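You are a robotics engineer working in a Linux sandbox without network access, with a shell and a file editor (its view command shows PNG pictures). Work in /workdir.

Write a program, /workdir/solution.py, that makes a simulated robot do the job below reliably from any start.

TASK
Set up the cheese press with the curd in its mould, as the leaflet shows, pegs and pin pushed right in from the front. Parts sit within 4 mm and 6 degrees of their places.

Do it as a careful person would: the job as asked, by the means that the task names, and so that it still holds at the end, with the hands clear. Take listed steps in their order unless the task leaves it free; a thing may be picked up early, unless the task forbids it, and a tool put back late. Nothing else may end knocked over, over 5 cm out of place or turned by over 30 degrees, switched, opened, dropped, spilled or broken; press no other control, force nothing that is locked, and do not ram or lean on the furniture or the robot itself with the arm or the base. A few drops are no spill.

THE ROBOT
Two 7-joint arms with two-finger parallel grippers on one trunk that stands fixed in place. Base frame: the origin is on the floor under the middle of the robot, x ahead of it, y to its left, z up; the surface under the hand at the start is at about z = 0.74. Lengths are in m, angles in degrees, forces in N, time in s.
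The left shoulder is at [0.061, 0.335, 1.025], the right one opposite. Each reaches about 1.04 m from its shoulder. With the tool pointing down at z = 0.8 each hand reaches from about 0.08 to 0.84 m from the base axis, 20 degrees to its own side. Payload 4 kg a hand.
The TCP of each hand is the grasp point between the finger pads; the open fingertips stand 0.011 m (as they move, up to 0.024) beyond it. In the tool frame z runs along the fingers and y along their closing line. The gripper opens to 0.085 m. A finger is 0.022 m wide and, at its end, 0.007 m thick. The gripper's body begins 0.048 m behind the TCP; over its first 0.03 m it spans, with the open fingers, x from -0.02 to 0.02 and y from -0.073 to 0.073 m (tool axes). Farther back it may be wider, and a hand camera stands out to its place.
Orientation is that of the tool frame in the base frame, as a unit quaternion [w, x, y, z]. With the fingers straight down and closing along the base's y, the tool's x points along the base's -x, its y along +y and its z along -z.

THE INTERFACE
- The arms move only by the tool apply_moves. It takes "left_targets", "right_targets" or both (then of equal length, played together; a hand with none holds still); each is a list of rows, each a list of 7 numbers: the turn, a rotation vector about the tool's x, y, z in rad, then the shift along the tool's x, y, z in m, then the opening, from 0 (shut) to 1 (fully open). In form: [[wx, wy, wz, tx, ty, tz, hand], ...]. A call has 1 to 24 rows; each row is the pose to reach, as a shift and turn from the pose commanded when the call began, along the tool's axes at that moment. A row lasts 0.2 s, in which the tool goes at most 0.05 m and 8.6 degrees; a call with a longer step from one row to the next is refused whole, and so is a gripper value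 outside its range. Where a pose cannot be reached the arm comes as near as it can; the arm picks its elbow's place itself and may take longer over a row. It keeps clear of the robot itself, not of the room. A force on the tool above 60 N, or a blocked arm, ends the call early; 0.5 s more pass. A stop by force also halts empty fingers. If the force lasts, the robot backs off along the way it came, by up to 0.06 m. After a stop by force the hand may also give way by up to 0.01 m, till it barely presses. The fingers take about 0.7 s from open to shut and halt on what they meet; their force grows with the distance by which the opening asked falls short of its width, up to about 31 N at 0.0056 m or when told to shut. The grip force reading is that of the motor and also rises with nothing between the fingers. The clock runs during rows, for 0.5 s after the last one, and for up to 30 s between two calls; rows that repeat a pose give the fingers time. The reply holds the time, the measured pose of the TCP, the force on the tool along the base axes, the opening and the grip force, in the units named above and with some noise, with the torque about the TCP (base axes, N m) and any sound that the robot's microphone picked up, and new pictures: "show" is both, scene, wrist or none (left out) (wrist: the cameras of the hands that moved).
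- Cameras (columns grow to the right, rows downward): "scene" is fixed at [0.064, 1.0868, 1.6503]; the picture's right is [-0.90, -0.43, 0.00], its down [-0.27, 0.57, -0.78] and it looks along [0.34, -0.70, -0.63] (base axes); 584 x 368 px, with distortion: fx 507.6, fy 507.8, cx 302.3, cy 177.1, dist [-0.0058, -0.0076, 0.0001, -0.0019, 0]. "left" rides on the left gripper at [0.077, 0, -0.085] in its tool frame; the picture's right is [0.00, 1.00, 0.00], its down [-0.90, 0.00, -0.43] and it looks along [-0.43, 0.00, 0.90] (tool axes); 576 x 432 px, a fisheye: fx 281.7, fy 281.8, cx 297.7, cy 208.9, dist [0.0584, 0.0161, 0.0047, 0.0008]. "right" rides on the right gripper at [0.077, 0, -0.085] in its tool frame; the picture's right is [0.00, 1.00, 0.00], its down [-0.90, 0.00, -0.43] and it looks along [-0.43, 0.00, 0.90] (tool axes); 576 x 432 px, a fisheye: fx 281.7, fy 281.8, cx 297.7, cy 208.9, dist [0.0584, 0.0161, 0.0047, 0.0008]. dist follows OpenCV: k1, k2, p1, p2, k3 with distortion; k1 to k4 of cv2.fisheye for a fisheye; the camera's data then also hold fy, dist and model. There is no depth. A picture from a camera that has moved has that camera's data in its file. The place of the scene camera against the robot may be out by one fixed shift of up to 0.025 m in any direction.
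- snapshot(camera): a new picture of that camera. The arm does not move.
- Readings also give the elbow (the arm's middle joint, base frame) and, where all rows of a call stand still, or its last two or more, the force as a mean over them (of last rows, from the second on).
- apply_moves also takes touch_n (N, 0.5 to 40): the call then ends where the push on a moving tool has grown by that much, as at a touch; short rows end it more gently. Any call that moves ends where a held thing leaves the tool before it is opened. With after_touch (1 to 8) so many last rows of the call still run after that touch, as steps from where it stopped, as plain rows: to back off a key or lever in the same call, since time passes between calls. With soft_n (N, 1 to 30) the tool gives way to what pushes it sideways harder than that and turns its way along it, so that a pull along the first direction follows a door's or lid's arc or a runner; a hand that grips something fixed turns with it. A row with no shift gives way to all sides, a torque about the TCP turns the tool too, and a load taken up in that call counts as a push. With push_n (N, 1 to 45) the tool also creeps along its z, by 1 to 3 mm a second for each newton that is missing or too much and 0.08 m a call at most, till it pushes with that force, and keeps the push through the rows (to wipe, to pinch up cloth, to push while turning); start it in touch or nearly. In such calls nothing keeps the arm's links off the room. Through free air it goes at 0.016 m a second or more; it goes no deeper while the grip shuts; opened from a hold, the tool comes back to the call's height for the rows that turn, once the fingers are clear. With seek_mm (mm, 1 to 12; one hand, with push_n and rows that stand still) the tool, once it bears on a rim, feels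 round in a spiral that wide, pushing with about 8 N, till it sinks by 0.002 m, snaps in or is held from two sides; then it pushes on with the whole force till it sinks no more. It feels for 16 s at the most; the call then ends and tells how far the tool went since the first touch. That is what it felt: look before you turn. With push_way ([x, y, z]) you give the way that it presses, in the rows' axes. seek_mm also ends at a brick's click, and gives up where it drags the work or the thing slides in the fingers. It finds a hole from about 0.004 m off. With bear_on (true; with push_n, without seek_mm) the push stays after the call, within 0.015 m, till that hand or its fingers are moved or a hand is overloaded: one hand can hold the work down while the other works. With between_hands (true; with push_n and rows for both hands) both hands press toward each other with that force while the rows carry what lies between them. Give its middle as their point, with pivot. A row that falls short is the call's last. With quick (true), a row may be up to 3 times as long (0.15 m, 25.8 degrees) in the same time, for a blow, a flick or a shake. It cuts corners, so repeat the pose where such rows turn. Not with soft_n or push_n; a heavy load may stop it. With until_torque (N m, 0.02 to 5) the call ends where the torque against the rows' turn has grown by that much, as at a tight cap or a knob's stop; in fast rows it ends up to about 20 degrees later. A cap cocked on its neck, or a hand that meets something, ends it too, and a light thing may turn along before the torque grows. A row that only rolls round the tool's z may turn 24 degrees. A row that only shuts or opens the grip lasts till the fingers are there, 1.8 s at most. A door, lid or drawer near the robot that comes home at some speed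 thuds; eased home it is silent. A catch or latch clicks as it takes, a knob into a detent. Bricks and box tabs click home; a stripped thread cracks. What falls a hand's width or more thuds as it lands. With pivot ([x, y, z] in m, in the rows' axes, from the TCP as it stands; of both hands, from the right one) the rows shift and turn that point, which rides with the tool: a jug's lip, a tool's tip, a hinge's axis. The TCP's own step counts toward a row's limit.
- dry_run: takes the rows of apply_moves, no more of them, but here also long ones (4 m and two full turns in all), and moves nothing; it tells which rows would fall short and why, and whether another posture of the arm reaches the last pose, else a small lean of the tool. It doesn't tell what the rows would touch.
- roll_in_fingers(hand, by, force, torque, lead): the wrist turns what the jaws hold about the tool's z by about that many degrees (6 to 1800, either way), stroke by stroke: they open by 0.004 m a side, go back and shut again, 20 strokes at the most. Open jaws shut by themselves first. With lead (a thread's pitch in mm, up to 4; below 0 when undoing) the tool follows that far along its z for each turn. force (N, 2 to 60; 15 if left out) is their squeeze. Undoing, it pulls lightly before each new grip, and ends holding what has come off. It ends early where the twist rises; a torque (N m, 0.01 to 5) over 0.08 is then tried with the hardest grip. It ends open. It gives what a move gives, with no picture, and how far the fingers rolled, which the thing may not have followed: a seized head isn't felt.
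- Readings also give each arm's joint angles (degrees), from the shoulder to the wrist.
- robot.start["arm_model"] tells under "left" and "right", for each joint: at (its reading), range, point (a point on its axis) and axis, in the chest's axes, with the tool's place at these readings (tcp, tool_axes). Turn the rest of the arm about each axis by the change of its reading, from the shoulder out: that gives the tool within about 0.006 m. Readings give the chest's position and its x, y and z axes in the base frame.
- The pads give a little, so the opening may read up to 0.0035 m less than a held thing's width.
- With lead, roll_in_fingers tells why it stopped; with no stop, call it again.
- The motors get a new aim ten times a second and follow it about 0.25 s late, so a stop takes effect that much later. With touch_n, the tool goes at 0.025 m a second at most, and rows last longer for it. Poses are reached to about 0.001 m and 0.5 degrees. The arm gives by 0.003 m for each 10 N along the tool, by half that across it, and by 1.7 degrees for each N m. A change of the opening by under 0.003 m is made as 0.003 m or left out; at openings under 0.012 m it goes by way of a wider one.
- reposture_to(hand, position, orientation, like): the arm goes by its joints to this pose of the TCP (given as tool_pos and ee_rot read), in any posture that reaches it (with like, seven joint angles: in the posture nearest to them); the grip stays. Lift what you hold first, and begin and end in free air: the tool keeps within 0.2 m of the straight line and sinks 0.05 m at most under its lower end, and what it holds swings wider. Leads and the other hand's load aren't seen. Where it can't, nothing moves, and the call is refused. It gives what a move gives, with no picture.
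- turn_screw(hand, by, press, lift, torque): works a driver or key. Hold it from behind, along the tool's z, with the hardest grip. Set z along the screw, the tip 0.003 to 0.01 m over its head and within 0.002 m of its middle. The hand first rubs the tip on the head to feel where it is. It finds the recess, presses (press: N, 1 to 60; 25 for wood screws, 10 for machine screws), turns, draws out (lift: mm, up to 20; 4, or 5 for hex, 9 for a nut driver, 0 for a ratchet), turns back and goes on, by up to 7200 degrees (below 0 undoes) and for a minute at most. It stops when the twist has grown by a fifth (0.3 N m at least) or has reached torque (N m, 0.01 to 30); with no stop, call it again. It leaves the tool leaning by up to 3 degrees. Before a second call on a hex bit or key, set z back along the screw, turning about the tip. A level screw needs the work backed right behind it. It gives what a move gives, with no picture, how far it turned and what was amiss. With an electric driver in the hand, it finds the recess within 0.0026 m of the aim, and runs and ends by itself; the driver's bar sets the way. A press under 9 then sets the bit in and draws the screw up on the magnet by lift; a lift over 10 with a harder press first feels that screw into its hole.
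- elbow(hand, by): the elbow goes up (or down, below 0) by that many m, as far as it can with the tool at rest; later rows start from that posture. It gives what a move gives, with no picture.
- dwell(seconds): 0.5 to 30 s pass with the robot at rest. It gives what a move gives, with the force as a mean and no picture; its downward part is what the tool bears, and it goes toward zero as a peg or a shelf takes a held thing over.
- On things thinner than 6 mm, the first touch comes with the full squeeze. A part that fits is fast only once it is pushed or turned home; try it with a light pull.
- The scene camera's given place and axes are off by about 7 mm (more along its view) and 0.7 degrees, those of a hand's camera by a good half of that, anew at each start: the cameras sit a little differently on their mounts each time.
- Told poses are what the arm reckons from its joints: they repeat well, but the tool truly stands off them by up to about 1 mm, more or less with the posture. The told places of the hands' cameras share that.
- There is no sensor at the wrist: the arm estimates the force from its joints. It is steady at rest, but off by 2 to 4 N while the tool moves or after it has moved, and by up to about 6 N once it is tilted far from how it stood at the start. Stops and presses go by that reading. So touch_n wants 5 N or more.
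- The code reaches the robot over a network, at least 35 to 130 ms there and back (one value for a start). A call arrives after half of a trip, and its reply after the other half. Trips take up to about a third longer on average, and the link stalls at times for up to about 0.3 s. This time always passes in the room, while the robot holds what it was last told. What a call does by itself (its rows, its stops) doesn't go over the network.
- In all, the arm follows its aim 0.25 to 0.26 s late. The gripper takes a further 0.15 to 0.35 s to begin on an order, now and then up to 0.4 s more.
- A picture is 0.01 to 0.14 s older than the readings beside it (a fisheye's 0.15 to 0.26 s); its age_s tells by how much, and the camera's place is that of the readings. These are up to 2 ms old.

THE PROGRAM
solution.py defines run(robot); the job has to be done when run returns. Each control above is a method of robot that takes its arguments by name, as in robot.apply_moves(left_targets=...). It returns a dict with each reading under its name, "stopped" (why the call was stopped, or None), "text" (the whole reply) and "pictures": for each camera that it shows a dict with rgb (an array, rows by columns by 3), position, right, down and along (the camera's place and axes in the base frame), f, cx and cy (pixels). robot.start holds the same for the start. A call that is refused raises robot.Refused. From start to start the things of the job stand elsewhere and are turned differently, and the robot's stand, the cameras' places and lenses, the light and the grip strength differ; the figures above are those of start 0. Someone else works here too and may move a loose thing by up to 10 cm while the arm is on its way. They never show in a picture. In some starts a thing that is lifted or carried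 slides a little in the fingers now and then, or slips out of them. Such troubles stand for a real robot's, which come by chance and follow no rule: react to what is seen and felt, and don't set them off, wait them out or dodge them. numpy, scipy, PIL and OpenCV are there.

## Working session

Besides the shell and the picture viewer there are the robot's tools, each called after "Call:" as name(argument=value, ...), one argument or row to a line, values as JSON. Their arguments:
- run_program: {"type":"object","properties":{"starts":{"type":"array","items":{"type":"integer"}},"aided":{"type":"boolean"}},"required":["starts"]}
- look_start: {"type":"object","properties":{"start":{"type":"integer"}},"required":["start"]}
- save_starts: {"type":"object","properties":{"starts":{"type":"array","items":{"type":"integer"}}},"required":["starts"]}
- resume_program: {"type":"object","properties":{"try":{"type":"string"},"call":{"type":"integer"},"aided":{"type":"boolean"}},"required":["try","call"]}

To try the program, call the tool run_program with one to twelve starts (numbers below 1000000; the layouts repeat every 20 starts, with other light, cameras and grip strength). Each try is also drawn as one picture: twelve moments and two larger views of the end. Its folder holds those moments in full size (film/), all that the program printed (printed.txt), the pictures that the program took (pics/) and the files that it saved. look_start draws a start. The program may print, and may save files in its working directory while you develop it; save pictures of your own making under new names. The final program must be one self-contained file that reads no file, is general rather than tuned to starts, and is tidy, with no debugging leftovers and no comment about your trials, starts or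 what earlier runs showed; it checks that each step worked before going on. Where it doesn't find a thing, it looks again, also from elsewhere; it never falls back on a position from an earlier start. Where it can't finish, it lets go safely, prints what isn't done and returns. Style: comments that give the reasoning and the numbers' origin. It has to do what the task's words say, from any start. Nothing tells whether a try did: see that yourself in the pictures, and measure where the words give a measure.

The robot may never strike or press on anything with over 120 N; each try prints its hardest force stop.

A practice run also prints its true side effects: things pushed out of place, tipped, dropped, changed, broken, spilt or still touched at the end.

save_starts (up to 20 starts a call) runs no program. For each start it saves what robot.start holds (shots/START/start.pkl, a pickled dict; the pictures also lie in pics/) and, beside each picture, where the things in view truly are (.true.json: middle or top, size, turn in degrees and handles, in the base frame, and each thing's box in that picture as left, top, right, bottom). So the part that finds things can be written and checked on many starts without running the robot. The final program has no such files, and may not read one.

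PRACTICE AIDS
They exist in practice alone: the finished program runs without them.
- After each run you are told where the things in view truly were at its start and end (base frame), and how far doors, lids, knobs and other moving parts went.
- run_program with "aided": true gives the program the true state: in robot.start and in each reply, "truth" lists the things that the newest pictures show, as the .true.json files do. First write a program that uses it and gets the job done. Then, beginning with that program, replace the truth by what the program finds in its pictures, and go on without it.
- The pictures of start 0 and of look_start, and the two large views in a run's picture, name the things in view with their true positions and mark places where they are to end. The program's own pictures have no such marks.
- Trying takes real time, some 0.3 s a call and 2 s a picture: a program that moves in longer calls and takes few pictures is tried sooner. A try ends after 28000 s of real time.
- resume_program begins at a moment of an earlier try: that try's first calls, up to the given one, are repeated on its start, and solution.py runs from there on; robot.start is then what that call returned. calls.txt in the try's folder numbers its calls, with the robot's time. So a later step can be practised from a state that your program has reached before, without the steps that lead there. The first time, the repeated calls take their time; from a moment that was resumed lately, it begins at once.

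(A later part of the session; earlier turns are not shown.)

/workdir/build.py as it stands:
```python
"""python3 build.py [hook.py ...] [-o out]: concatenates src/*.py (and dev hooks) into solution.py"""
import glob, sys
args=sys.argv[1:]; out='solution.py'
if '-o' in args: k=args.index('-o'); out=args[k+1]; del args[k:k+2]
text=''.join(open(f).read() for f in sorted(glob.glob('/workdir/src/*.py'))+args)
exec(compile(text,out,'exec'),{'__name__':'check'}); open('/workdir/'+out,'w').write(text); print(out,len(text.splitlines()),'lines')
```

Call:
run_program(
  starts=[101,103,104,106,109,110,111,114],
)

```text
start 101: the program ran to its end; ended at 1469 s after 733 calls; force stops 0; side effects: none; picture: runs/057_start101/film.png
truly, at the start (base frame, m): cheese press frame middle [0.536, 0.017, 0.858], turned -89.0 degrees; whey cup middle [0.631, 0.275, 0.755], turned -14.0 degrees; drip pan middle [0.502, 0.503, 0.748], turned -127.0 degrees; cheese mould middle [0.669, 0.383, 0.765], turned -143.0 degrees; mould liner middle [0.398, 0.309, 0.769], turned -48.0 degrees; curd round middle [0.72, 0.147, 0.757], turned 126.0 degrees; mould follower middle [0.604, -0.247, 0.757], turned -95.0 degrees; guide bar middle [0.445, -0.276, 0.748], turned 92.0 degrees; locking peg middle [0.519, -0.213, 0.747], turned -103.0 degrees; locking peg middle [0.523, -0.31, 0.747], turned -102.0 degrees; plunger middle [0.665, -0.349, 0.781], turned -56.0 degrees; press lever middle [0.335, -0.252, 0.772], turned -93.0 degrees; pivot pin middle [0.543, -0.347, 0.747], turned -89.0 degrees; large press weight middle [0.554, -0.409, 0.748], turned 25.0 degrees; small press weight middle [0.699, -0.216, 0.747], turned -124.0 degrees; curd saucer middle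 [0.52, 0.255, 0.744], turned -90.0 degrees
truly, at the end (base frame, m): cheese press frame middle [0.536, 0.017, 0.858], turned -89.0 degrees; whey cup middle [0.475, 0.071, 0.775], turned -45.0 degrees; drip pan middle [0.554, 0.073, 0.802], turned -89.0 degrees; cheese mould middle [0.568, 0.075, 0.823], turned 108.0 degrees; mould liner middle [0.568, 0.076, 0.831], turned -48.0 degrees; mould follower middle [0.569, 0.074, 0.857], turned -128.0 degrees; guide bar middle [0.568, 0.072, 0.908], turned 91.0 degrees; locking peg middle [0.56, -0.003, 0.92], turned -89.0 degrees; locking peg middle [0.558, 0.147, 0.92], turned 91.0 degrees; plunger middle [0.568, 0.073, 0.91], turned -174.0 degrees; press lever middle [0.571, 0.007, 0.981], turned -88.0 degrees; pivot pin middle [0.561, 0.147, 0.963], turned -89.0 degrees; large press weight middle [0.576, -0.124, 0.977], turned -70.0 degrees; small press weight middle [0.576, -0.125, 0.992], turned -122.0 degrees
DROP[ 551.9  173.7 1041.2] the whey cup slipped. found[502.6 258.7 761.4]tilt7 the left peg slipped. found[ 489.2 -175.7  747. ]tilt0 DROP[488.  -29.2 925.4] the right peg slipped. found[ 516.4 -105.6  766.2]tilt0 the plunger slipped. found[ 452.9 -274.5  752. ]tilt84 DROP[ 407.9 -135.7  913.7] the lever slipped. found[ 368.4 -222.6  772.1]tilt2 DROP[ 565.7 -237.8 1025.9] the large weight slipped. found[ 560.8 -284.6  747.9]tilt0 The press is set up. 
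[end call 733 2200s]

start 103: the program ran to its end; ended at 1489 s after 760 calls; force stops 0; side effects: none; picture: runs/057_start103/film.png
truly, at the start (base frame, m): 
truly, at the end (base frame, m): cheese press frame middle [0.595, 0.096, 0.858], turned -92.0 degrees; whey cup middle [0.538, 0.155, 0.775], turned 132.0 degrees; drip pan middle [0.616, 0.151, 0.802], turned -92.0 degrees; cheese mould middle [0.631, 0.15, 0.823], turned -168.0 degrees; mould liner middle [0.632, 0.149, 0.831], turned -114.0 degrees; mould follower middle [0.632, 0.15, 0.857], turned 154.0 degrees; guide bar middle [0.631, 0.149, 0.908], turned -92.0 degrees; locking peg middle [0.625, 0.225, 0.92], turned 88.0 degrees; locking peg middle [0.619, 0.075, 0.92], turned -92.0 degrees; plunger middle [0.631, 0.149, 0.91], turned 151.0 degrees; press lever middle [0.628, 0.084, 0.981], turned -92.0 degrees; pivot pin middle [0.628, 0.224, 0.963], turned 62.0 degrees; large press weight middle [0.622, -0.046, 0.977], turned -8.0 degrees; small press weight middle [0.622, -0.047, 0.992], turned -23.0 degrees; curd saucer middle [0.52, 0.355, 0.744], turned -90.0 degrees
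DROP[ 362.4  472.7 1039.2] the drip pan slipped. found[419.4 486.6 747.5]tilt0 DROP[819.1 197.  931.5] the curd slipped. found[823.6 198.4 758.9]tilt6 DROP[ 419.1 -151.3  885.9] the guide bar slipped. found[ 422.2 -154.6  748.2]tilt0 DROP[545.9  -9.1 987.8] the left peg slipped. found[ 521.4 -281.9  746.9]tilt0 in-NOT:47.3 in-NOT:47.2 the pivot pin slipped. found[ 454.2 -284.4  746.9]tilt0 the pivot pin slipped. found[ 532.6 -202.8  746.8]tilt0 The press is set up. 
[end call 760 2062s]

start 104: the program ran to its end; ended at 1832 s after 958 calls; force stops 0; side effects: none; picture: runs/057_start104/film.png
truly, at the start (base frame, m): cheese press frame middle [0.492, -0.09, 0.858], turned -87.0 degrees; whey cup middle [0.358, 0.21, 0.755], turned -12.0 degrees; drip pan middle [0.414, 0.392, 0.748], turned -150.0 degrees; cheese mould middle [0.565, 0.337, 0.765], turned -62.0 degrees; mould liner middle [0.629, 0.213, 0.769], turned 78.0 degrees; curd round middle [0.723, 0.047, 0.757], turned -17.0 degrees; mould follower middle [0.652, -0.108, 0.757], turned 75.0 degrees; guide bar middle [0.382, -0.437, 0.748], turned 91.0 degrees; locking peg middle [0.335, -0.242, 0.747], turned -102.0 degrees; locking peg middle [0.499, -0.32, 0.747], turned -115.0 degrees; plunger middle [0.562, -0.317, 0.781], turned -77.0 degrees; press lever middle [0.315, -0.051, 0.772], turned 104.0 degrees; pivot pin middle [0.487, -0.435, 0.747], turned -114.0 degrees; large press weight middle [0.659, -0.43, 0.748], turned -135.0 degrees; small press weight middle [0.59, -0.574, 0.747], turned 35.0 degrees; curd saucer middle [0.47, 0.205, 0.744], turned -90.0 degrees
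truly, at the end (base frame, m): cheese press frame middle [0.493, -0.09, 0.858], turned -87.0 degrees; whey cup middle [0.431, -0.038, 0.775], turned -10.0 degrees; drip pan middle [0.509, -0.034, 0.802], turned -87.0 degrees; cheese mould middle [0.524, -0.033, 0.823], turned -73.0 degrees; mould liner middle [0.525, -0.034, 0.831], turned 80.0 degrees; mould follower middle [0.525, -0.033, 0.857], turned 47.0 degrees; guide bar middle [0.524, -0.033, 0.908], turned 93.0 degrees; locking peg middle [0.519, -0.109, 0.92], turned -70.0 degrees; locking peg middle [0.511, 0.041, 0.92], turned -87.0 degrees; plunger middle [0.525, -0.033, 0.91], turned 160.0 degrees; press lever middle [0.529, -0.098, 0.981], turned -86.0 degrees; pivot pin middle [0.515, 0.041, 0.962], turned 93.0 degrees; large press weight middle [0.538, -0.228, 0.977], turned -177.0 degrees; small press weight middle [0.538, -0.229, 0.992], turned 37.0 degrees
DROP[446.7 338.3 954.8] the drip pan slipped. found[414.9 390.2 747.6]tilt0 in-NOT:4.6 in-NOT:4.4 in-NOT:4.8 in-NOT:4.1 in-NOT:4.4 the drip pan doesn't go in. the left arm has no clear way. DROP[564.9 337.9 941.6] the mould slipped. found[580.4 368.2 764.9]tilt0 DROP[629.  213.2 986.3] the liner slipped. found[629.8 203.3 768.7]tilt0 DROP[ 416.2 -343.8  903.2] the guide bar slipped. found[ 393.5 -391.7  747.3]tilt0 DROP[ 469.3 -305.9  928.7] the left peg slipped. found[ 450.7 -267.5  746.8]tilt0 DROP[ 342.1 -205.4  845. ] the right peg slipped. found[ 310.2 -292.2  746.8]tilt0 DROP[ 550.3 -135.5 1021.3] the plunger slipped. found[ 454.2 -388.4  751.9]tilt84 in-NOT:44.7 in-NOT:46.5 DROP[ 461.2 -366.   942.1] the pivot pin slipped. found[ 523.2 -347.5  746.8]tilt0 DROP[ 658.4 -429.1  924.8] the large weight slipped. found[ 659.7 -429.8  747.7]tilt0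 The press is set up. 
[end call 958 2589s]

start 106: the program ran to its end; ended at 1332 s after 712 calls; force stops 0; side effects: none; picture: runs/057_start106/film.png
truly, at the start (base frame, m): cheese press frame middle [0.48, 0.103, 0.858], turned -91.0 degrees; whey cup middle [0.352, 0.329, 0.755], turned 164.0 degrees; drip pan middle [0.448, 0.548, 0.748], turned -15.0 degrees; cheese mould middle [0.61, 0.481, 0.765], turned 98.0 degrees; mould liner middle [0.737, 0.275, 0.769], turned 119.0 degrees; curd round middle [0.725, 0.165, 0.757], turned 80.0 degrees; mould follower middle [0.622, -0.363, 0.757], turned 2.0 degrees; guide bar middle [0.35, -0.288, 0.748], turned 47.0 degrees; locking peg middle [0.579, -0.101, 0.747], turned -53.0 degrees; locking peg middle [0.454, -0.165, 0.747], turned -96.0 degrees; plunger middle [0.511, -0.24, 0.781], turned -82.0 degrees; press lever middle [0.341, 0.11, 0.772], turned -87.0 degrees; pivot pin middle [0.608, -0.259, 0.747], turned -86.0 degrees; large press weight middle [0.479, -0.366, 0.748], turned 155.0 degrees; small press weight middle [0.663, -0.076, 0.747], turned 32.0 degrees; curd saucer middle [0.47, 0.355, 0.744], turned -90.0 degrees
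truly, at the end (base frame, m): cheese press frame middle [0.481, 0.103, 0.858], turned -91.0 degrees; whey cup middle [0.422, 0.16, 0.775], turned 133.0 degrees; drip pan middle [0.5, 0.159, 0.802], turned -91.0 degrees; cheese mould middle [0.515, 0.159, 0.823], turned 79.0 degrees; mould liner middle [0.515, 0.159, 0.831], turned 134.0 degrees; mould follower middle [0.516, 0.16, 0.857], turned 16.0 degrees; guide bar middle [0.515, 0.157, 0.908], turned -91.0 degrees; locking peg middle [0.505, 0.083, 0.92], turned -91.0 degrees; locking peg middle [0.507, 0.233, 0.92], turned -91.0 degrees; plunger middle [0.516, 0.158, 0.91], turned -30.0 degrees; press lever middle [0.513, 0.093, 0.981], turned -91.0 degrees; pivot pin middle [0.511, 0.233, 0.962], turned -91.0 degrees; large press weight middle [0.511, -0.036, 0.977], turned 112.0 degrees; small press weight middle [0.511, -0.037, 0.992], turned 31.0 degrees; curd saucer middle [0.47, 0.355, 0.744], turned -90.0 degrees
DROP[610.  480.5 941.7] the mould slipped. found[593.  512.2 765. ]tilt0 DROP[634.1 161.8 940.9] the curd slipped. found[725.2 165.3 756.3]tilt0 DROP[ 373.7 -226.6  905.4] the guide bar slipped. found[ 350.4 -285.4  747.7]tilt0 DROP[ 537.  -168.6 1062. ] the pivot pin slipped. found[ 516.9 -308.2  746.7]tilt0 DROP[ 479.2 -364.8  908.3] the large weight slipped. found[ 480.4 -359.3  747.9]tilt0 The press is set up. 
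[end call 712 1917s]

start 109: the program ran to its end; ended at 1286 s after 597 calls; force stops 0; side effects: none; picture: runs/057_start109/film.png
truly, at the start (base frame, m): 
truly, at the end (base frame, m): 
DROP[678.9 481.6 929.4] the mould slipped. found[693.6 513.1 765.1]tilt0 DROP[ 709.   205.4 1048.2] the liner slipped. the liner is nowhere to be seen. the liner is nowhere to be seen. the liner is nowhere to be seen. the liner is nowhere to be seen. the liner is nowhere to be seen. the liner is nowhere to be seen. 
[end call 597 1425s]

start 110: the program ran to its end; ended at 1802 s after 886 calls; force stops 0; side effects: kaas pin is still touched; picture: runs/057_start110/film.png
truly, at the start (base frame, m): cheese press frame middle [0.602, 0.17, 0.858], turned 172.0 degrees; whey cup middle [0.315, 0.303, 0.755], turned -98.0 degrees; drip pan middle [0.434, 0.515, 0.748], turned 70.0 degrees; cheese mould middle [0.579, 0.536, 0.765], turned 1.0 degrees; mould liner middle [0.628, 0.406, 0.769], turned -92.0 degrees; curd round middle [0.454, 0.362, 0.761], turned -102.0 degrees; mould follower middle [0.37, -0.392, 0.757], turned -141.0 degrees; guide bar middle [0.359, -0.177, 0.748], turned -56.0 degrees; locking peg middle [0.57, -0.137, 0.747], turned -92.0 degrees; locking peg middle [0.526, -0.196, 0.747], turned -72.0 degrees; plunger middle [0.596, -0.231, 0.781], turned -89.0 degrees; press lever middle [0.331, 0.091, 0.772], turned -96.0 degrees; pivot pin middle [0.492, -0.278, 0.747], turned -82.0 degrees; large press weight middle [0.491, -0.058, 0.748], turned -147.0 degrees; small press weight middle [0.556, -0.403, 0.747], turned 150.0 degrees; leaflet middle [0.755, -0.248, 0.873], turned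 -81.0 degrees
truly, at the end (base frame, m): cheese press frame middle [0.595, 0.182, 0.858], turned 168.0 degrees; drip pan middle [0.646, 0.152, 0.802], turned 168.0 degrees; cheese mould middle [0.642, 0.14, 0.823], turned -180.0 degrees; mould liner middle [0.642, 0.139, 0.831], turned -102.0 degrees; mould follower middle [0.643, 0.139, 0.857], turned -155.0 degrees; guide bar middle [0.641, 0.138, 0.908], turned -12.0 degrees; plunger middle [0.642, 0.137, 0.91], turned -65.0 degrees; press lever middle [0.578, 0.154, 0.981], turned 167.0 degrees; pivot pin middle [0.362, -0.211, 0.77], turned -175.0 degrees; large press weight middle [0.491, -0.058, 0.748], turned -147.0 degrees; small press weight middle [0.556, -0.403, 0.747], turned 150.0 degrees; leaflet middle [0.755, -0.248, 0.873], turned -81.0 degrees
DROP[ 375.8  536.4 1013.5] the drip pan slipped. found[431.  514.7 747.6]tilt0 SHORT time_s: 235.6
left_tool_pos: [0.5595, 0.5388, 0.8073]
left_ee_rot: [-0.003, 1.0, 0.004, -0.018]
left_force: [0.0, 0.2, 1.2]
left_torque: [-0.1, -0.09, 0.02]
left_grip_width: 0.0848
left_grasp_force: 0.2
left_joint angles: [-21.4, 46.6, 1.6, 82.2, -0.2, 53.0, 22.1]
left_elbow: [0.3431, 0.4461, 1.3141]
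right_tool_pos: [0.3607, -0.5203, 1.1199]
right_ee_rot: [-0.001, 1.0, 0.002, 0.0]
right_force: [-2.4, 0.2, 1.0]
right_ ... [-21.4, 46.6, 1.6, 82.2, -0.2, 53.0, 22.1] [578.2 536.2 829.5] in-NOT:9.3 in-NOT:12.0 in-NOT:8.3 in-NOT:7.5 in-NOT:6.8 the mould doesn't go in. in-NOT:8.9 in-NOT:8.2 in-NOT:9.0 DROP[454.3 362.9 963.7] the curd slipped. found[452.7 363.7 759.8]tilt0 DROP[ 369.4 -382.8  926.6] the follower slipped. found[ 371.5 -393.6  757.3]tilt0 DROP[ 411.3 -116.8  870.8] the guide bar slipped. found[ 360.2 -170.9  747.9]tilt0 DROP[ 549.   -44.3 1013.8] the right peg slipped. found[ 624.5 -114.7  746.8]tilt0 DROP[450.5 132.3 987.5] the lever slipped. found[301.2 158.6 750.9]tilt88 the lever is no longer where it was. found[354.4 -82.5 755.9]tilt76 found[334.9 -81.2 771.4]tilt0 DROP[ 455.1 -262.4  925.1] the pivot pin slipped. found[ 491.3 -346.1  746.8]tilt0 the pivot pin slipped. found[ 414.9 -301.3  746.8]tilt0 the right hand can't hold the press down. in-NOT:18.1 the pivot pin doesn't go in. 
[end call 886 2524s]

start 111: the program ran to its end; ended at 1489 s after 776 calls; force stops 0; side effects: none; picture: runs/057_start111/film.png
truly, at the start (base frame, m): 
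truly, at the end (base frame, m): cheese press frame middle [0.511, 0.113, 0.858], turned -94.0 degrees; whey cup middle [0.455, 0.172, 0.775], turned -80.0 degrees; drip pan middle [0.532, 0.168, 0.802], turned -94.0 degrees; cheese mould middle [0.547, 0.167, 0.823], turned 69.0 degrees; mould liner middle [0.547, 0.166, 0.831], turned 120.0 degrees; mould follower middle [0.547, 0.167, 0.857], turned 13.0 degrees; guide bar middle [0.547, 0.167, 0.908], turned 86.0 degrees; locking peg middle [0.543, 0.242, 0.919], turned -94.0 degrees; locking peg middle [0.533, 0.092, 0.92], turned -94.0 degrees; plunger middle [0.548, 0.167, 0.91], turned -88.0 degrees; press lever middle [0.542, 0.101, 0.981], turned -94.0 degrees; pivot pin middle [0.546, 0.241, 0.962], turned -99.0 degrees; large press weight middle [0.534, -0.029, 0.977], turned -143.0 degrees; small press weight middle [0.533, -0.03, 0.992], turned -154.0 degrees; curd saucer middle [0.528, 0.351, 0.744], turned -83.0 degrees
DROP[703.4 462.  940.9] the mould slipped. found[735.4 475.4 764.7]tilt0 DROP[ 643.3 -252.3 1026.7] the follower slipped. found[ 645.1 -257.8  757. ]tilt0 DROP[ 443.5 -126.9  981.6] the plunger slipped. found[402.7 -56.6 752.1]tilt84 DROP[350.3   8.6 958.9] the lever slipped. found[346.1  34.8 771.9]tilt0 UNWINDr[101.  -6. 132.]>[-22.   5.  12.] DROP[ 459.8 -243.5 1064. ] the pivot pin slipped. found[ 508.9 -311.1  746.9]tilt0 DROP[ 476.9 -348.9  909.5] the large weight slipped. found[ 470.3 -313.2  747.9]tilt0 DROP[ 627.1 -121.9  927.4] the small weight slipped. found[ 631.9 -120.9  746.8]tilt0 The press is set up. 
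[end call 776 2040s]

start 114: the program ran to its end; ended at 1656 s after 840 calls; force stops 0; side effects: none; picture: runs/057_start114/film.png
truly, at the start (base frame, m): 
truly, at the end (base frame, m): cheese press frame middle [0.541, -0.01, 0.858], turned -91.0 degrees; whey cup middle [0.483, 0.047, 0.775], turned -119.0 degrees; drip pan middle [0.561, 0.044, 0.802], turned -92.0 degrees; cheese mould middle [0.575, 0.044, 0.823], turned -22.0 degrees; mould liner middle [0.576, 0.045, 0.831], turned 151.0 degrees; mould follower middle [0.577, 0.045, 0.857], turned 172.0 degrees; guide bar middle [0.575, 0.045, 0.908], turned 89.0 degrees; locking peg middle [0.568, 0.119, 0.92], turned -91.0 degrees; locking peg middle [0.564, -0.031, 0.92], turned -91.0 degrees; plunger middle [0.576, 0.045, 0.91], turned 115.0 degrees; press lever middle [0.574, -0.021, 0.981], turned -91.0 degrees; pivot pin middle [0.572, 0.119, 0.963], turned 89.0 degrees; large press weight middle [0.57, -0.152, 0.977], turned -12.0 degrees; small press weight middle [0.571, -0.152, 0.992], turned -103.0 degrees
DROP[413.5 143.5 841.7] the whey cup slipped. found[375.6 196.8 755.6]tilt0 DROP[ 509.7  310.7 1038.5] the drip pan slipped. found[436.3 382.8 747.9]tilt0 the drip pan slipped. found[436.4 382.6 748.1]tilt0 DROP[ 471.9  268.6 1043.2] the curd slipped. found[490.3 283.2 763.7]tilt10 DROP[ 393.2 -459.9  887.5] the guide bar slipped. found[ 380.4 -467.4  756.7]tilt90 DROP[ 548.1 -200.6 1018.4] the plunger slipped. found[ 544.5 -288.9  781.5]tilt180 DROP[ 453.8 -112.7  949.3] the pivot pin slipped. found[ 473.7 -280.4  746.5]tilt0 in-NOT:5.7 in-NOT:6.1 the small weight slipped. found[ 573.4 -418.3  746.7]tilt0 The press is set up. 
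[end call 840 2272s]
```

```bash
cd /workdir && export OMP_NUM_THREADS=1 OPENBLAS_NUM_THREADS=1 PYTHONPATH=$PYTHONPATH:/workdir:/workdir/tmp; ls runs | tail -9; python3 lg.py 057_start109 | grep ^liner | cut -c1-500; echo; grep -A12 '^\[mould' runs/057_start110/story.txt | tr '\n' ' ' | cut -c1-60;  grep -A40 '^\[pivot' runs/057_start110/story.txt | tr '\n' ' ' | cut -c1-1500
```

```text
056_start95
057_start101
057_start103
057_start104
057_start106
057_start109
057_start110
057_start111
057_start114
liner: 41l@147:hover 42l@150:gripping 43l@154:take 44l@159:set_down 45l@163:look_at 46l@166:look_at 47l@170:look_at 48l@174:look_at 49r@179:look_round 50r@182:look_round 51r@185:look_round 52r@188:look_round 53l@193:look_round 54l@196:look_round 55l@199:look_round 56l@202:look_round 57r@208:look_round 58r@211:look_round 59r@214:look_round 60r@217:look_round 61l@223:look_round 62l@226:look_round 63l@229:look_round 64l@232:look_round 65l@236:look_at 66l@239:look_at 67l@243:look_at 68l@247:look_at 

[mould c111 L33] l0 SHORT time_s: 235.6 left_tool_pos: [0.55
[pivot pin c775 L197] l1 DROP[ 455.1 -262.4  925.1] Trying again: the left arm was stopped on its way: the held thing left the tool. L200hold(0 0 0 0 0 0)0.00 Trying again: the pivot pin has slipped out of the fingers. SEARCH@L201 found[ 491.3 -346.1  746.8]tilt0 r11 Trying again: the right arm was stopped on its way: stopped in row 8 (right hand): the held thing left the tool; the commanded pose is now the measured one. L208hold(0 0 0 0 0 0)0.01 Trying again: the pivot pin has slipped out of the fingers. SEARCH@L209 found[ 414.9 -301.3  746.8]tilt0 l1 Trying again: the right hand can't hold the press down. L218hold(0.1 0 0 0 -0.1 0.2)0.27 L219hold(0 0 0 0 0 0)0.06 in-NOT:18.1 Trying again: the pivot pin doesn't go in.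  [end call 886 2524s] 
```

View /workdir/runs/057_start109/film.png

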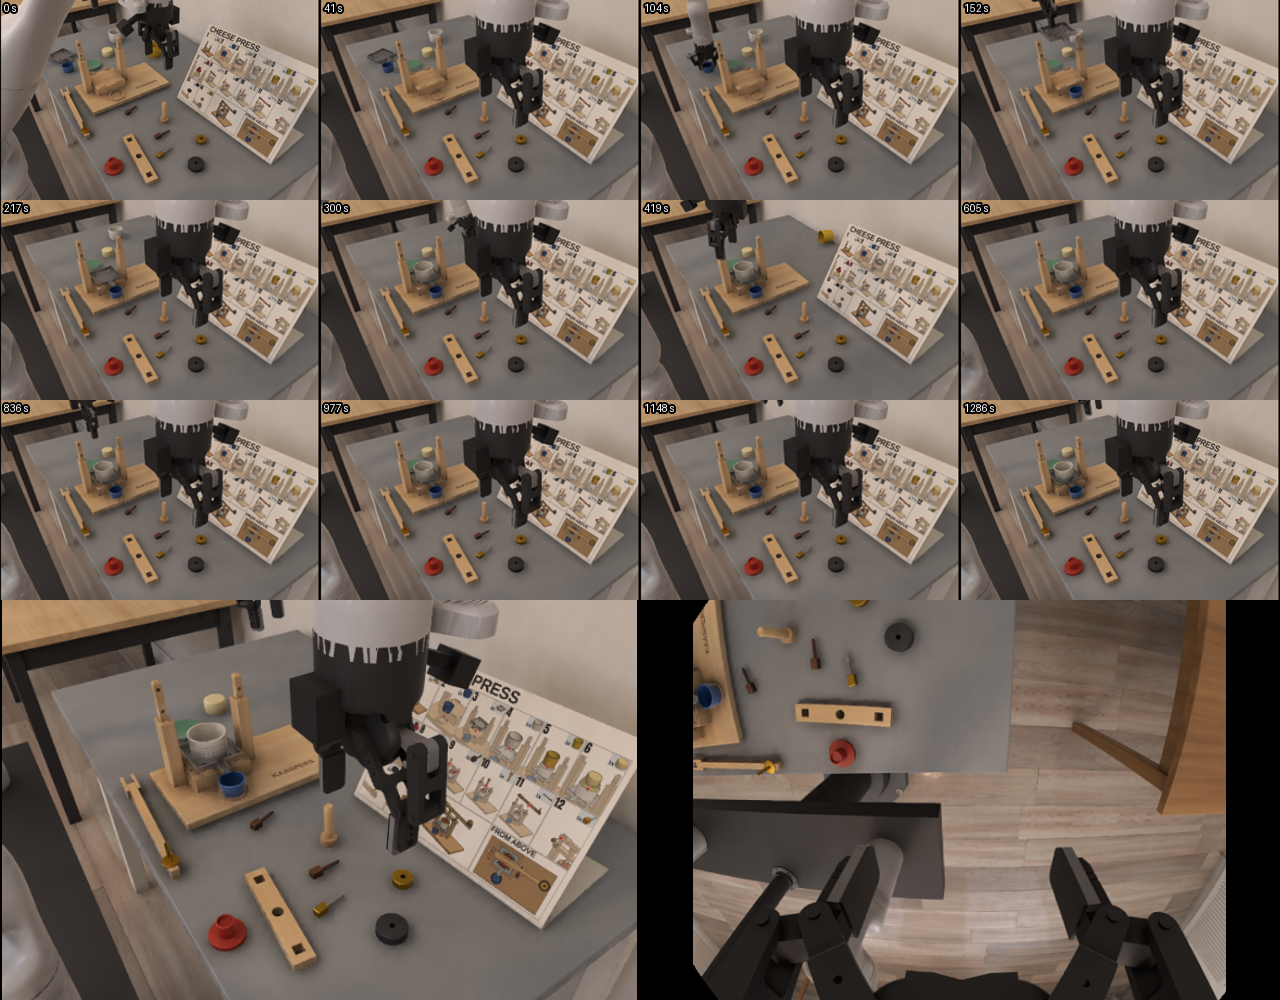

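```bash
cd /workdir && python3 build.py && awk 'length>120{print FILENAME": "FNR": "length}' src/*.py; cp solution.py tmp/final_a.py; python3 -m pyflakes solution.py 2>&1 | head; head -20 solution.py
```

```text
solution.py 2004 lines
src/h_skill.py: 97: 121
python3.13: No module named pyflakes
import itertools
from contextlib import contextmanager, nullcontext, suppress
from functools import cached_property, lru_cache

import cv2
import numpy as np
from scipy.spatial import cKDTree
from scipy.spatial.transform import Rotation

MM = 0.001
HANDS = ("left", "right")
UP = np.array([0.0, 0.0, 1.0])
TABLE_Z = 0.74


# ---------------------------------------------------------------- poses (4 x 4 matrices)

def shift(x=0.0, y=0.0, z=0.0):
    T = np.eye(4)
    T[:3, 3] = x, y, z
```

Call:
run_program(
  starts=[120,122,125,127,128,130,132,133,136,137],
)

```text
start 120: the program ran to its end; ended at 916 s after 507 calls; force stops 0; side effects: none; picture: runs/058_start120/film.png
truly, at the start (base frame, m): cheese press frame middle [0.475, 0.019, 0.858], turned -89.0 degrees; whey cup middle [0.323, 0.235, 0.755], turned 8.0 degrees; drip pan middle [0.35, 0.38, 0.748], turned -86.0 degrees; cheese mould middle [0.621, 0.49, 0.765], turned -99.0 degrees; mould liner middle [0.58, 0.265, 0.769], turned 130.0 degrees; curd round middle [0.46, 0.533, 0.757], turned -132.0 degrees; mould follower middle [0.557, -0.198, 0.757], turned -173.0 degrees; guide bar middle [0.361, -0.341, 0.748], turned 98.0 degrees; locking peg middle [0.424, -0.178, 0.747], turned -97.0 degrees; locking peg middle [0.456, -0.222, 0.747], turned -67.0 degrees; plunger middle [0.577, -0.267, 0.781], turned -112.0 degrees; press lever middle [0.32, -0.039, 0.772], turned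 -96.0 degrees; pivot pin middle [0.51, -0.332, 0.747], turned -120.0 degrees; large press weight middle [0.595, -0.353, 0.748], turned 118.0 degrees; small press weight middle [0.658, -0.124, 0.747], turned -50.0 degrees; curd saucer middle [0.47, 0.305, 0.744], turned -90.0 degrees
truly, at the end (base frame, m): cheese press frame middle [0.475, 0.019, 0.858], turned -89.0 degrees; whey cup middle [0.414, 0.074, 0.775], turned 10.0 degrees; drip pan middle [0.492, 0.075, 0.802], turned -89.0 degrees; cheese mould middle [0.507, 0.075, 0.823], turned 157.0 degrees; mould liner middle [0.506, 0.076, 0.831], turned 130.0 degrees; mould follower middle [0.506, 0.076, 0.857], turned -172.0 degrees; guide bar middle [0.507, 0.075, 0.908], turned 91.0 degrees; locking peg middle [0.497, 0.149, 0.92], turned -89.0 degrees; locking peg middle [0.499, -0.001, 0.92], turned -89.0 degrees; plunger middle [0.507, 0.075, 0.91], turned 115.0 degrees; press lever middle [0.507, 0.009, 0.981], turned -89.0 degrees; pivot pin middle [0.5, 0.149, 0.962], turned -89.0 degrees; large press weight middle [0.509, -0.122, 0.977], turned -167.0 degrees; small press weight middle [0.51, -0.122, 0.992], turned -34.0 degrees; curd saucer middle [0.47, 0.305, 0.744], turned -90.0 degrees
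The press is set up.

start 122: the program ran to its end; ended at 1153 s after 635 calls; force stops 0; side effects: none; picture: runs/058_start122/film.png
truly, at the start (base frame, m): cheese press frame middle [0.551, -0.073, 0.858], turned -91.0 degrees; whey cup middle [0.363, 0.037, 0.755], turned 2.0 degrees; drip pan middle [0.441, 0.299, 0.748], turned -92.0 degrees; cheese mould middle [0.702, 0.383, 0.765], turned -135.0 degrees; mould liner middle [0.768, 0.042, 0.769], turned 14.0 degrees; curd round middle [0.623, 0.22, 0.757], turned -108.0 degrees; mould follower middle [0.648, -0.302, 0.757], turned 62.0 degrees; guide bar middle [0.442, -0.422, 0.748], turned -99.0 degrees; locking peg middle [0.558, -0.327, 0.747], turned -127.0 degrees; locking peg middle [0.646, -0.385, 0.747], turned -123.0 degrees; plunger middle [0.56, -0.435, 0.781], turned -71.0 degrees; press lever middle [0.361, -0.177, 0.772], turned -86.0 degrees; pivot pin middle [0.53, -0.492, 0.747], turned -112.0 degrees; large press weight middle [0.633, -0.571, 0.748], turned -149.0 degrees; small press weight middle [0.36, -0.413, 0.747], turned 44.0 degrees; curd saucer middle [0.52, 0.155, 0.744], turned -90.0 degrees
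truly, at the end (base frame, m): cheese press frame middle [0.552, -0.073, 0.858], turned -90.0 degrees; whey cup middle [0.492, -0.018, 0.775], turned 1.0 degrees; drip pan middle [0.57, -0.017, 0.802], turned -91.0 degrees; cheese mould middle [0.586, -0.017, 0.823], turned 176.0 degrees; mould liner middle [0.587, -0.017, 0.831], turned 103.0 degrees; mould follower middle [0.587, -0.016, 0.857], turned 89.0 degrees; guide bar middle [0.585, -0.019, 0.908], turned -90.0 degrees; locking peg middle [0.577, 0.057, 0.919], turned -90.0 degrees; locking peg middle [0.576, -0.093, 0.92], turned -90.0 degrees; plunger middle [0.586, -0.019, 0.91], turned -165.0 degrees; press lever middle [0.583, -0.084, 0.981], turned -91.0 degrees; pivot pin middle [0.579, 0.056, 0.963], turned -90.0 degrees; large press weight middle [0.58, -0.214, 0.977], turned -72.0 degrees; small press weight middle [0.58, -0.215, 0.992], turned 89.0 degrees
Trying again: the left hand can't hold the press down.
The press is set up.

start 125: the program ran to its end; ended at 985 s after 546 calls; force stops 0; side effects: none; picture: runs/058_start125/film.png
truly, at the start (base frame, m): cheese press frame middle [0.497, 0.056, 0.858], turned -90.0 degrees; whey cup middle [0.31, 0.264, 0.755], turned 59.0 degrees; drip pan middle [0.394, 0.449, 0.748], turned -118.0 degrees; cheese mould middle [0.618, 0.533, 0.765], turned 11.0 degrees; mould liner middle [0.681, 0.158, 0.769], turned -56.0 degrees; curd round middle [0.61, 0.296, 0.757], turned 74.0 degrees; mould follower middle [0.591, -0.196, 0.757], turned 55.0 degrees; guide bar middle [0.403, -0.429, 0.748], turned -174.0 degrees; locking peg middle [0.494, -0.149, 0.747], turned -97.0 degrees; locking peg middle [0.458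, -0.261, 0.747], turned -63.0 degrees; plunger middle [0.506, -0.315, 0.781], turned -96.0 degrees; press lever middle [0.329, 0.026, 0.772], turned -90.0 degrees; pivot pin middle [0.579, -0.319, 0.747], turned -76.0 degrees; large press weight middle [0.66, -0.055, 0.748], turned 55.0 degrees; small press weight middle [0.363, -0.198, 0.747], turned -75.0 degrees; curd saucer middle [0.47, 0.305, 0.744], turned -90.0 degrees
truly, at the end (base frame, m): cheese press frame middle [0.498, 0.056, 0.858], turned -90.0 degrees; whey cup middle [0.438, 0.111, 0.775], turned 59.0 degrees; drip pan middle [0.516, 0.111, 0.802], turned -90.0 degrees; cheese mould middle [0.531, 0.112, 0.823], turned -95.0 degrees; mould liner middle [0.53, 0.113, 0.831], turned -57.0 degrees; mould follower middle [0.53, 0.113, 0.857], turned 25.0 degrees; guide bar middle [0.531, 0.11, 0.908], turned 90.0 degrees; locking peg middle [0.522, 0.186, 0.92], turned -90.0 degrees; locking peg middle [0.522, 0.036, 0.92], turned -90.0 degrees; plunger middle [0.531, 0.111, 0.91], turned 6.0 degrees; press lever middle [0.53, 0.045, 0.981], turned -90.0 degrees; pivot pin middle [0.526, 0.186, 0.962], turned -90.0 degrees; large press weight middle [0.53, -0.085, 0.977], turned -19.0 degrees; small press weight middle [0.53, -0.087, 0.992], turned -90.0 degrees; curd saucer middle [0.47, 0.305, 0.744], turned -90.0 degrees
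The press is set up.

start 127: the program ran to its end; ended at 981 s after 541 calls; force stops 0; side effects: none; picture: runs/058_start127/film.png
truly, at the start (base frame, m): cheese press frame middle [0.437, 0.044, 0.858], turned -87.0 degrees; whey cup middle [0.695, 0.423, 0.755], turned -78.0 degrees; drip pan middle [0.345, 0.349, 0.748], turned 11.0 degrees; cheese mould middle [0.363, 0.495, 0.765], turned -51.0 degrees; mould liner middle [0.618, 0.122, 0.769], turned -53.0 degrees; curd round middle [0.484, 0.357, 0.761], turned -77.0 degrees; mould follower middle [0.599, -0.174, 0.757], turned 49.0 degrees; guide bar middle [0.521, -0.456, 0.748], turned 8.0 degrees; locking peg middle [0.423, -0.185, 0.747], turned -90.0 degrees; locking peg middle [0.458, -0.229, 0.747], turned -106.0 degrees; plunger middle [0.462, -0.307, 0.781], turned -64.0 degrees; press lever middle [0.258, -0.03, 0.772], turned 90.0 degrees; pivot pin middle [0.496, -0.173, 0.747], turned -117.0 degrees; large press weight middle [0.316, -0.282, 0.748], turned 34.0 degrees; small press weight middle [0.358, -0.188, 0.747], turned 148.0 degrees; curd saucer middle [0.484, 0.357, 0.744], turned -77.0 degrees
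truly, at the end (base frame, m): cheese press frame middle [0.437, 0.044, 0.858], turned -87.0 degrees; whey cup middle [0.375, 0.095, 0.775], turned -150.0 degrees; drip pan middle [0.453, 0.099, 0.802], turned -87.0 degrees; cheese mould middle [0.468, 0.1, 0.823], turned -154.0 degrees; mould liner middle [0.468, 0.101, 0.831], turned -52.0 degrees; mould follower middle [0.468, 0.101, 0.857], turned 22.0 degrees; guide bar middle [0.467, 0.101, 0.908], turned 93.0 degrees; locking peg middle [0.462, 0.025, 0.92], turned -87.0 degrees; locking peg middle [0.455, 0.175, 0.92], turned -87.0 degrees; plunger middle [0.468, 0.102, 0.91], turned -70.0 degrees; press lever middle [0.471, 0.034, 0.981], turned -87.0 degrees; pivot pin middle [0.458, 0.175, 0.962], turned -87.0 degrees; large press weight middle [0.478, -0.096, 0.977], turned -52.0 degrees; small press weight middle [0.477, -0.097, 0.992], turned 105.0 degrees; curd saucer middle [0.484, 0.357, 0.744], turned -77.0 degrees
The press is set up.

start 128: the program ran to its end; ended at 1108 s after 600 calls; force stops 0; side effects: none; picture: runs/058_start128/film.png
truly, at the start (base frame, m): cheese press frame middle [0.43, 0.006, 0.858], turned -94.0 degrees; whey cup middle [0.298, 0.324, 0.755], turned -49.0 degrees; drip pan middle [0.313, 0.456, 0.748], turned 164.0 degrees; cheese mould middle [0.501, 0.439, 0.765], turned -174.0 degrees; mould liner middle [0.518, 0.319, 0.769], turned -99.0 degrees; curd round middle [0.653, 0.082, 0.757], turned -132.0 degrees; mould follower middle [0.552, -0.246, 0.757], turned -97.0 degrees; guide bar middle [0.392, -0.483, 0.748], turned -107.0 degrees; locking peg middle [0.453, -0.203, 0.747], turned -111.0 degrees; locking peg middle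 [0.355, -0.291, 0.747], turned -104.0 degrees; plunger middle [0.446, -0.335, 0.781], turned -91.0 degrees; press lever middle [0.277, -0.082, 0.772], turned -95.0 degrees; pivot pin middle [0.506, -0.368, 0.747], turned -107.0 degrees; large press weight middle [0.589, -0.34, 0.748], turned 169.0 degrees; small press weight middle [0.358, -0.227, 0.747], turned -100.0 degrees; leaflet middle [0.779, -0.204, 0.873], turned -82.0 degrees
truly, at the end (base frame, m): cheese press frame middle [0.43, 0.006, 0.858], turned -94.0 degrees; whey cup middle [0.375, 0.066, 0.775], turned -127.0 degrees; drip pan middle [0.452, 0.059, 0.802], turned -94.0 degrees; cheese mould middle [0.467, 0.059, 0.823], turned 76.0 degrees; mould liner middle [0.466, 0.059, 0.831], turned -104.0 degrees; mould follower middle [0.467, 0.06, 0.857], turned -72.0 degrees; guide bar middle [0.467, 0.058, 0.908], turned -94.0 degrees; locking peg middle [0.463, 0.134, 0.92], turned -94.0 degrees; locking peg middle [0.453, -0.016, 0.92], turned -94.0 degrees; plunger middle [0.468, 0.058, 0.91], turned 20.0 degrees; press lever middle [0.462, -0.007, 0.981], turned -94.0 degrees; pivot pin middle [0.467, 0.133, 0.962], turned -94.0 degrees; large press weight middle [0.453, -0.136, 0.977], turned 89.0 degrees; small press weight middle [0.452, -0.137, 0.992], turned -136.0 degrees
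Trying again: the left arm was stopped on its way: stopped in row 7 (left hand): the held thing left the tool; the commanded pose is now the measured one.
Trying again: the plunger has slipped out of the fingers.
The press is set up.

start 130: the program ran to its end; ended at 464 s after 208 calls; force stops 0; side effects: none; picture: runs/058_start130/film.png
truly, at the start (base frame, m): cheese press frame middle [0.602, 0.17, 0.858], turned 172.0 degrees; whey cup middle [0.315, 0.303, 0.755], turned -98.0 degrees; drip pan middle [0.434, 0.515, 0.748], turned 70.0 degrees; cheese mould middle [0.579, 0.536, 0.765], turned 1.0 degrees; mould liner middle [0.628, 0.406, 0.769], turned -92.0 degrees; curd round middle [0.454, 0.362, 0.761], turned -102.0 degrees; mould follower middle [0.37, -0.392, 0.757], turned -141.0 degrees; guide bar middle [0.359, -0.177, 0.748], turned -56.0 degrees; locking peg middle [0.57, -0.137, 0.747], turned -92.0 degrees; locking peg middle [0.526, -0.196, 0.747], turned -72.0 degrees; plunger middle [0.596, -0.231, 0.781], turned -89.0 degrees; press lever middle [0.331, 0.091, 0.772], turned -96.0 degrees; pivot pin middle [0.492, -0.278, 0.747], turned -82.0 degrees; large press weight middle [0.491, -0.058, 0.748], turned -147.0 degrees; small press weight middle [0.556, -0.403, 0.747], turned 150.0 degrees; curd saucer middle [0.454, 0.362, 0.744], turned -102.0 degrees
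truly, at the end (base frame, m): cheese press frame middle [0.556, 0.436, 0.775], turned 154.0 degrees; drip pan middle [0.62, 0.431, 0.776], turned 149.0 degrees; cheese mould middle [0.578, 0.527, 0.776], turned 4.0 degrees; mould liner middle [0.673, 0.478, 0.772], turned 159.0 degrees; curd round middle [0.327, 0.428, 0.761], turned -41.0 degrees; mould follower middle [0.37, -0.392, 0.757], turned -141.0 degrees; guide bar middle [0.359, -0.177, 0.748], turned -56.0 degrees; locking peg middle [0.57, -0.137, 0.747], turned -92.0 degrees; locking peg middle [0.526, -0.196, 0.747], turned -72.0 degrees; plunger middle [0.596, -0.231, 0.781], turned -89.0 degrees; press lever middle [0.331, 0.091, 0.772], turned -96.0 degrees; pivot pin middle [0.492, -0.278, 0.747], turned -82.0 degrees; large press weight middle [0.491, -0.058, 0.748], turned -147.0 degrees; small press weight middle [0.556, -0.403, 0.747], turned 150.0 degrees; curd saucer middle [0.326, 0.432, 0.744], turned -32.0 degrees
Trying again: the left arm was stopped on its way: the arm fell short.
Trying again: the mould is no longer where it was.
Trying again: the mould isn't between the fingers.
Trying again: the mould isn't between the fingers.
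Trying again: the mould isn't between the fingers.
Trying again: the mould isn't between the fingers.
Trying again: the mould isn't between the fingers.
Stopping: the mould couldn't be fitted.
Not fitted: mould, liner, curd, follower, guide bar, left peg, right peg, plunger, lever, pivot pin, large weight, small weight.

start 132: the program ran to its end; ended at 1506 s after 826 calls; force stops 0; side effects: none; picture: runs/058_start132/film.png
truly, at the start (base frame, m): cheese press frame middle [0.447, 0.005, 0.858], turned -90.0 degrees; whey cup middle [0.307, 0.186, 0.755], turned -2.0 degrees; drip pan middle [0.35, 0.475, 0.748], turned 92.0 degrees; cheese mould middle [0.499, 0.418, 0.765], turned 2.0 degrees; mould liner middle [0.704, 0.27, 0.769], turned 95.0 degrees; curd round middle [0.409, 0.282, 0.761], turned -93.0 degrees; mould follower middle [0.617, -0.088, 0.757], turned -135.0 degrees; guide bar middle [0.325, -0.306, 0.748], turned -109.0 degrees; locking peg middle [0.52, -0.245, 0.747], turned -73.0 degrees; locking peg middle [0.421, -0.289, 0.747], turned -94.0 degrees; plunger middle [0.493, -0.31, 0.781], turned -68.0 degrees; press lever middle [0.286, -0.023, 0.772], turned -90.0 degrees; pivot pin middle [0.429, -0.372, 0.747], turned -88.0 degrees; large press weight middle [0.634, -0.219, 0.748], turned -160.0 degrees; small press weight middle [0.515, -0.369, 0.747], turned -98.0 degrees; curd saucer middle [0.409, 0.282, 0.744], turned -93.0 degrees
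truly, at the end (base frame, m): cheese press frame middle [0.448, 0.005, 0.858], turned -90.0 degrees; whey cup middle [0.388, 0.06, 0.775], turned -2.0 degrees; drip pan middle [0.466, 0.059, 0.802], turned -90.0 degrees; cheese mould middle [0.481, 0.06, 0.823], turned -13.0 degrees; mould liner middle [0.481, 0.061, 0.831], turned 99.0 degrees; mould follower middle [0.482, 0.062, 0.857], turned -166.0 degrees; guide bar middle [0.481, 0.06, 0.908], turned 90.0 degrees; locking peg middle [0.472, -0.015, 0.92], turned -90.0 degrees; locking peg middle [0.472, 0.135, 0.92], turned -90.0 degrees; plunger middle [0.481, 0.061, 0.91], turned -21.0 degrees; press lever middle [0.48, -0.006, 0.981], turned -90.0 degrees; pivot pin middle [0.476, 0.135, 0.963], turned -90.0 degrees; large press weight middle [0.481, -0.136, 0.977], turned 134.0 degrees; small press weight middle [0.481, -0.136, 0.992], turned -176.0 degrees; curd saucer middle [0.409, 0.282, 0.744], turned -93.0 degrees
Trying again: the mould is no longer where it was.
Trying again: the curd has slipped out of the fingers.
Trying again: the guide bar has slipped out of the fingers.
Trying again: the plunger has slipped out of the fingers.
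Trying again: the plunger doesn't go in.
Trying again: the large weight has slipped out of the fingers.
Trying again: the small weight has slipped out of the fingers.
Trying again: the right arm was stopped on its way: stopped in row 7 (right hand): the held thing left the tool; the commanded pose is now the measured one.
Trying again: the small weight has slipped out of the fingers.
The press is set up.

start 133: the program ran to its end; ended at 1092 s after 605 calls; force stops 0; side effects: none; picture: runs/058_start133/film.png
truly, at the start (base frame, m): cheese press frame middle [0.518, -0.05, 0.858], turned 175.0 degrees; whey cup middle [0.262, 0.204, 0.755], turned -172.0 degrees; drip pan middle [0.327, 0.352, 0.748], turned 57.0 degrees; cheese mould middle [0.631, 0.315, 0.765], turned -90.0 degrees; mould liner middle [0.526, 0.188, 0.769], turned -151.0 degrees; curd round middle [0.368, 0.155, 0.761], turned -60.0 degrees; mould follower middle [0.434, -0.553, 0.757], turned -29.0 degrees; guide bar middle [0.355, -0.412, 0.748], turned -92.0 degrees; locking peg middle [0.517, -0.328, 0.747], turned -63.0 degrees; locking peg middle [0.426, -0.312, 0.747], turned -64.0 degrees; plunger middle [0.528, -0.443, 0.781], turned -62.0 degrees; press lever middle [0.26, -0.184, 0.772], turned -97.0 degrees; pivot pin middle [0.447, -0.447, 0.747], turned -68.0 degrees; large press weight middle [0.393, -0.239, 0.748], turned 151.0 degrees; small press weight middle [0.513, -0.609, 0.747], turned -74.0 degrees; curd saucer middle [0.368, 0.155, 0.744], turned -60.0 degrees
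truly, at the end (base frame, m): cheese press frame middle [0.518, -0.05, 0.858], turned 175.0 degrees; whey cup middle [0.578, 0.004, 0.775], turned -102.0 degrees; drip pan middle [0.572, -0.073, 0.802], turned 175.0 degrees; cheese mould middle [0.572, -0.088, 0.823], turned 130.0 degrees; mould liner middle [0.571, -0.088, 0.831], turned -142.0 degrees; mould follower middle [0.572, -0.087, 0.857], turned -34.0 degrees; guide bar middle [0.57, -0.088, 0.908], turned 175.0 degrees; locking peg middle [0.645, -0.086, 0.92], turned 175.0 degrees; locking peg middle [0.496, -0.072, 0.92], turned 175.0 degrees; plunger middle [0.571, -0.089, 0.91], turned -31.0 degrees; press lever middle [0.505, -0.081, 0.981], turned 174.0 degrees; large press weight middle [0.375, -0.068, 0.977], turned 146.0 degrees; small press weight middle [0.374, -0.069, 0.992], turned -80.0 degrees
Trying again: the right arm was stopped on its way: stopped in row 9 (right hand): the held thing left the tool; the commanded pose is now the measured one.
Trying again: the pivot pin has slipped out of the fingers.
The press is set up.

start 136: the program ran to its end; ended at 1054 s after 563 calls; force stops 0; side effects: none; picture: runs/058_start136/film.png
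truly, at the start (base frame, m): cheese press frame middle [0.605, 0.058, 0.858], turned 11.0 degrees; whey cup middle [0.35, 0.121, 0.755], turned 44.0 degrees; drip pan middle [0.382, 0.401, 0.748], turned -16.0 degrees; cheese mould middle [0.602, 0.47, 0.765], turned -63.0 degrees; mould liner middle [0.632, 0.323, 0.769], turned -7.0 degrees; curd round middle [0.551, 0.37, 0.757], turned 1.0 degrees; mould follower middle [0.46, -0.16, 0.757], turned 100.0 degrees; guide bar middle [0.506, -0.47, 0.748], turned -62.0 degrees; locking peg middle [0.568, -0.138, 0.747], turned -69.0 degrees; locking peg middle [0.473, -0.3, 0.747], turned -108.0 degrees; plunger middle [0.61, -0.291, 0.781], turned -81.0 degrees; press lever middle [0.353, -0.099, 0.772], turned -77.0 degrees; pivot pin middle [0.395, -0.367, 0.747], turned -83.0 degrees; large press weight middle [0.385, -0.302, 0.748], turned 145.0 degrees; small press weight middle [0.639, -0.454, 0.747], turned -55.0 degrees; curd saucer middle [0.47, 0.255, 0.744], turned -90.0 degrees
truly, at the end (base frame, m): cheese press frame middle [0.606, 0.058, 0.858], turned 11.0 degrees; whey cup middle [0.564, -0.011, 0.775], turned -19.0 degrees; drip pan middle [0.549, 0.064, 0.802], turned 12.0 degrees; cheese mould middle [0.545, 0.077, 0.823], turned -96.0 degrees; mould liner middle [0.544, 0.076, 0.831], turned -11.0 degrees; mould follower middle [0.544, 0.077, 0.857], turned 97.0 degrees; guide bar middle [0.545, 0.079, 0.908], turned 11.0 degrees; locking peg middle [0.62, 0.086, 0.92], turned 11.0 degrees; locking peg middle [0.473, 0.056, 0.92], turned 11.0 degrees; plunger middle [0.544, 0.079, 0.91], turned -171.0 degrees; press lever middle [0.609, 0.092, 0.981], turned 11.0 degrees; pivot pin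 middle [0.472, 0.059, 0.962], turned 12.0 degrees; large press weight middle [0.737, 0.117, 0.977], turned -95.0 degrees; small press weight middle [0.738, 0.117, 0.992], turned -58.0 degrees
The press is set up.

start 137: the program ran to its end; ended at 1003 s after 543 calls; force stops 0; side effects: none; picture: runs/058_start137/film.png
truly, at the start (base frame, m): 
truly, at the end (base frame, m): cheese press frame middle [0.445, 0.009, 0.858], turned -82.0 degrees; whey cup middle [0.379, 0.056, 0.775], turned 66.0 degrees; drip pan middle [0.456, 0.066, 0.802], turned -82.0 degrees; cheese mould middle [0.471, 0.068, 0.823], turned 11.0 degrees; mould liner middle [0.472, 0.069, 0.831], turned 160.0 degrees; mould follower middle [0.472, 0.07, 0.857], turned 60.0 degrees; guide bar middle [0.47, 0.068, 0.908], turned 98.0 degrees; locking peg middle [0.451, 0.141, 0.92], turned -82.0 degrees; locking peg middle [0.472, -0.008, 0.92], turned -82.0 degrees; plunger middle [0.471, 0.069, 0.91], turned -102.0 degrees; press lever middle [0.479, 0.004, 0.981], turned -82.0 degrees; pivot pin middle [0.455, 0.142, 0.963], turned -82.0 degrees; large press weight middle [0.497, -0.125, 0.977], turned 133.0 degrees; small press weight middle [0.497, -0.126, 0.992], turned 10.0 degrees
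The press is set up.
```

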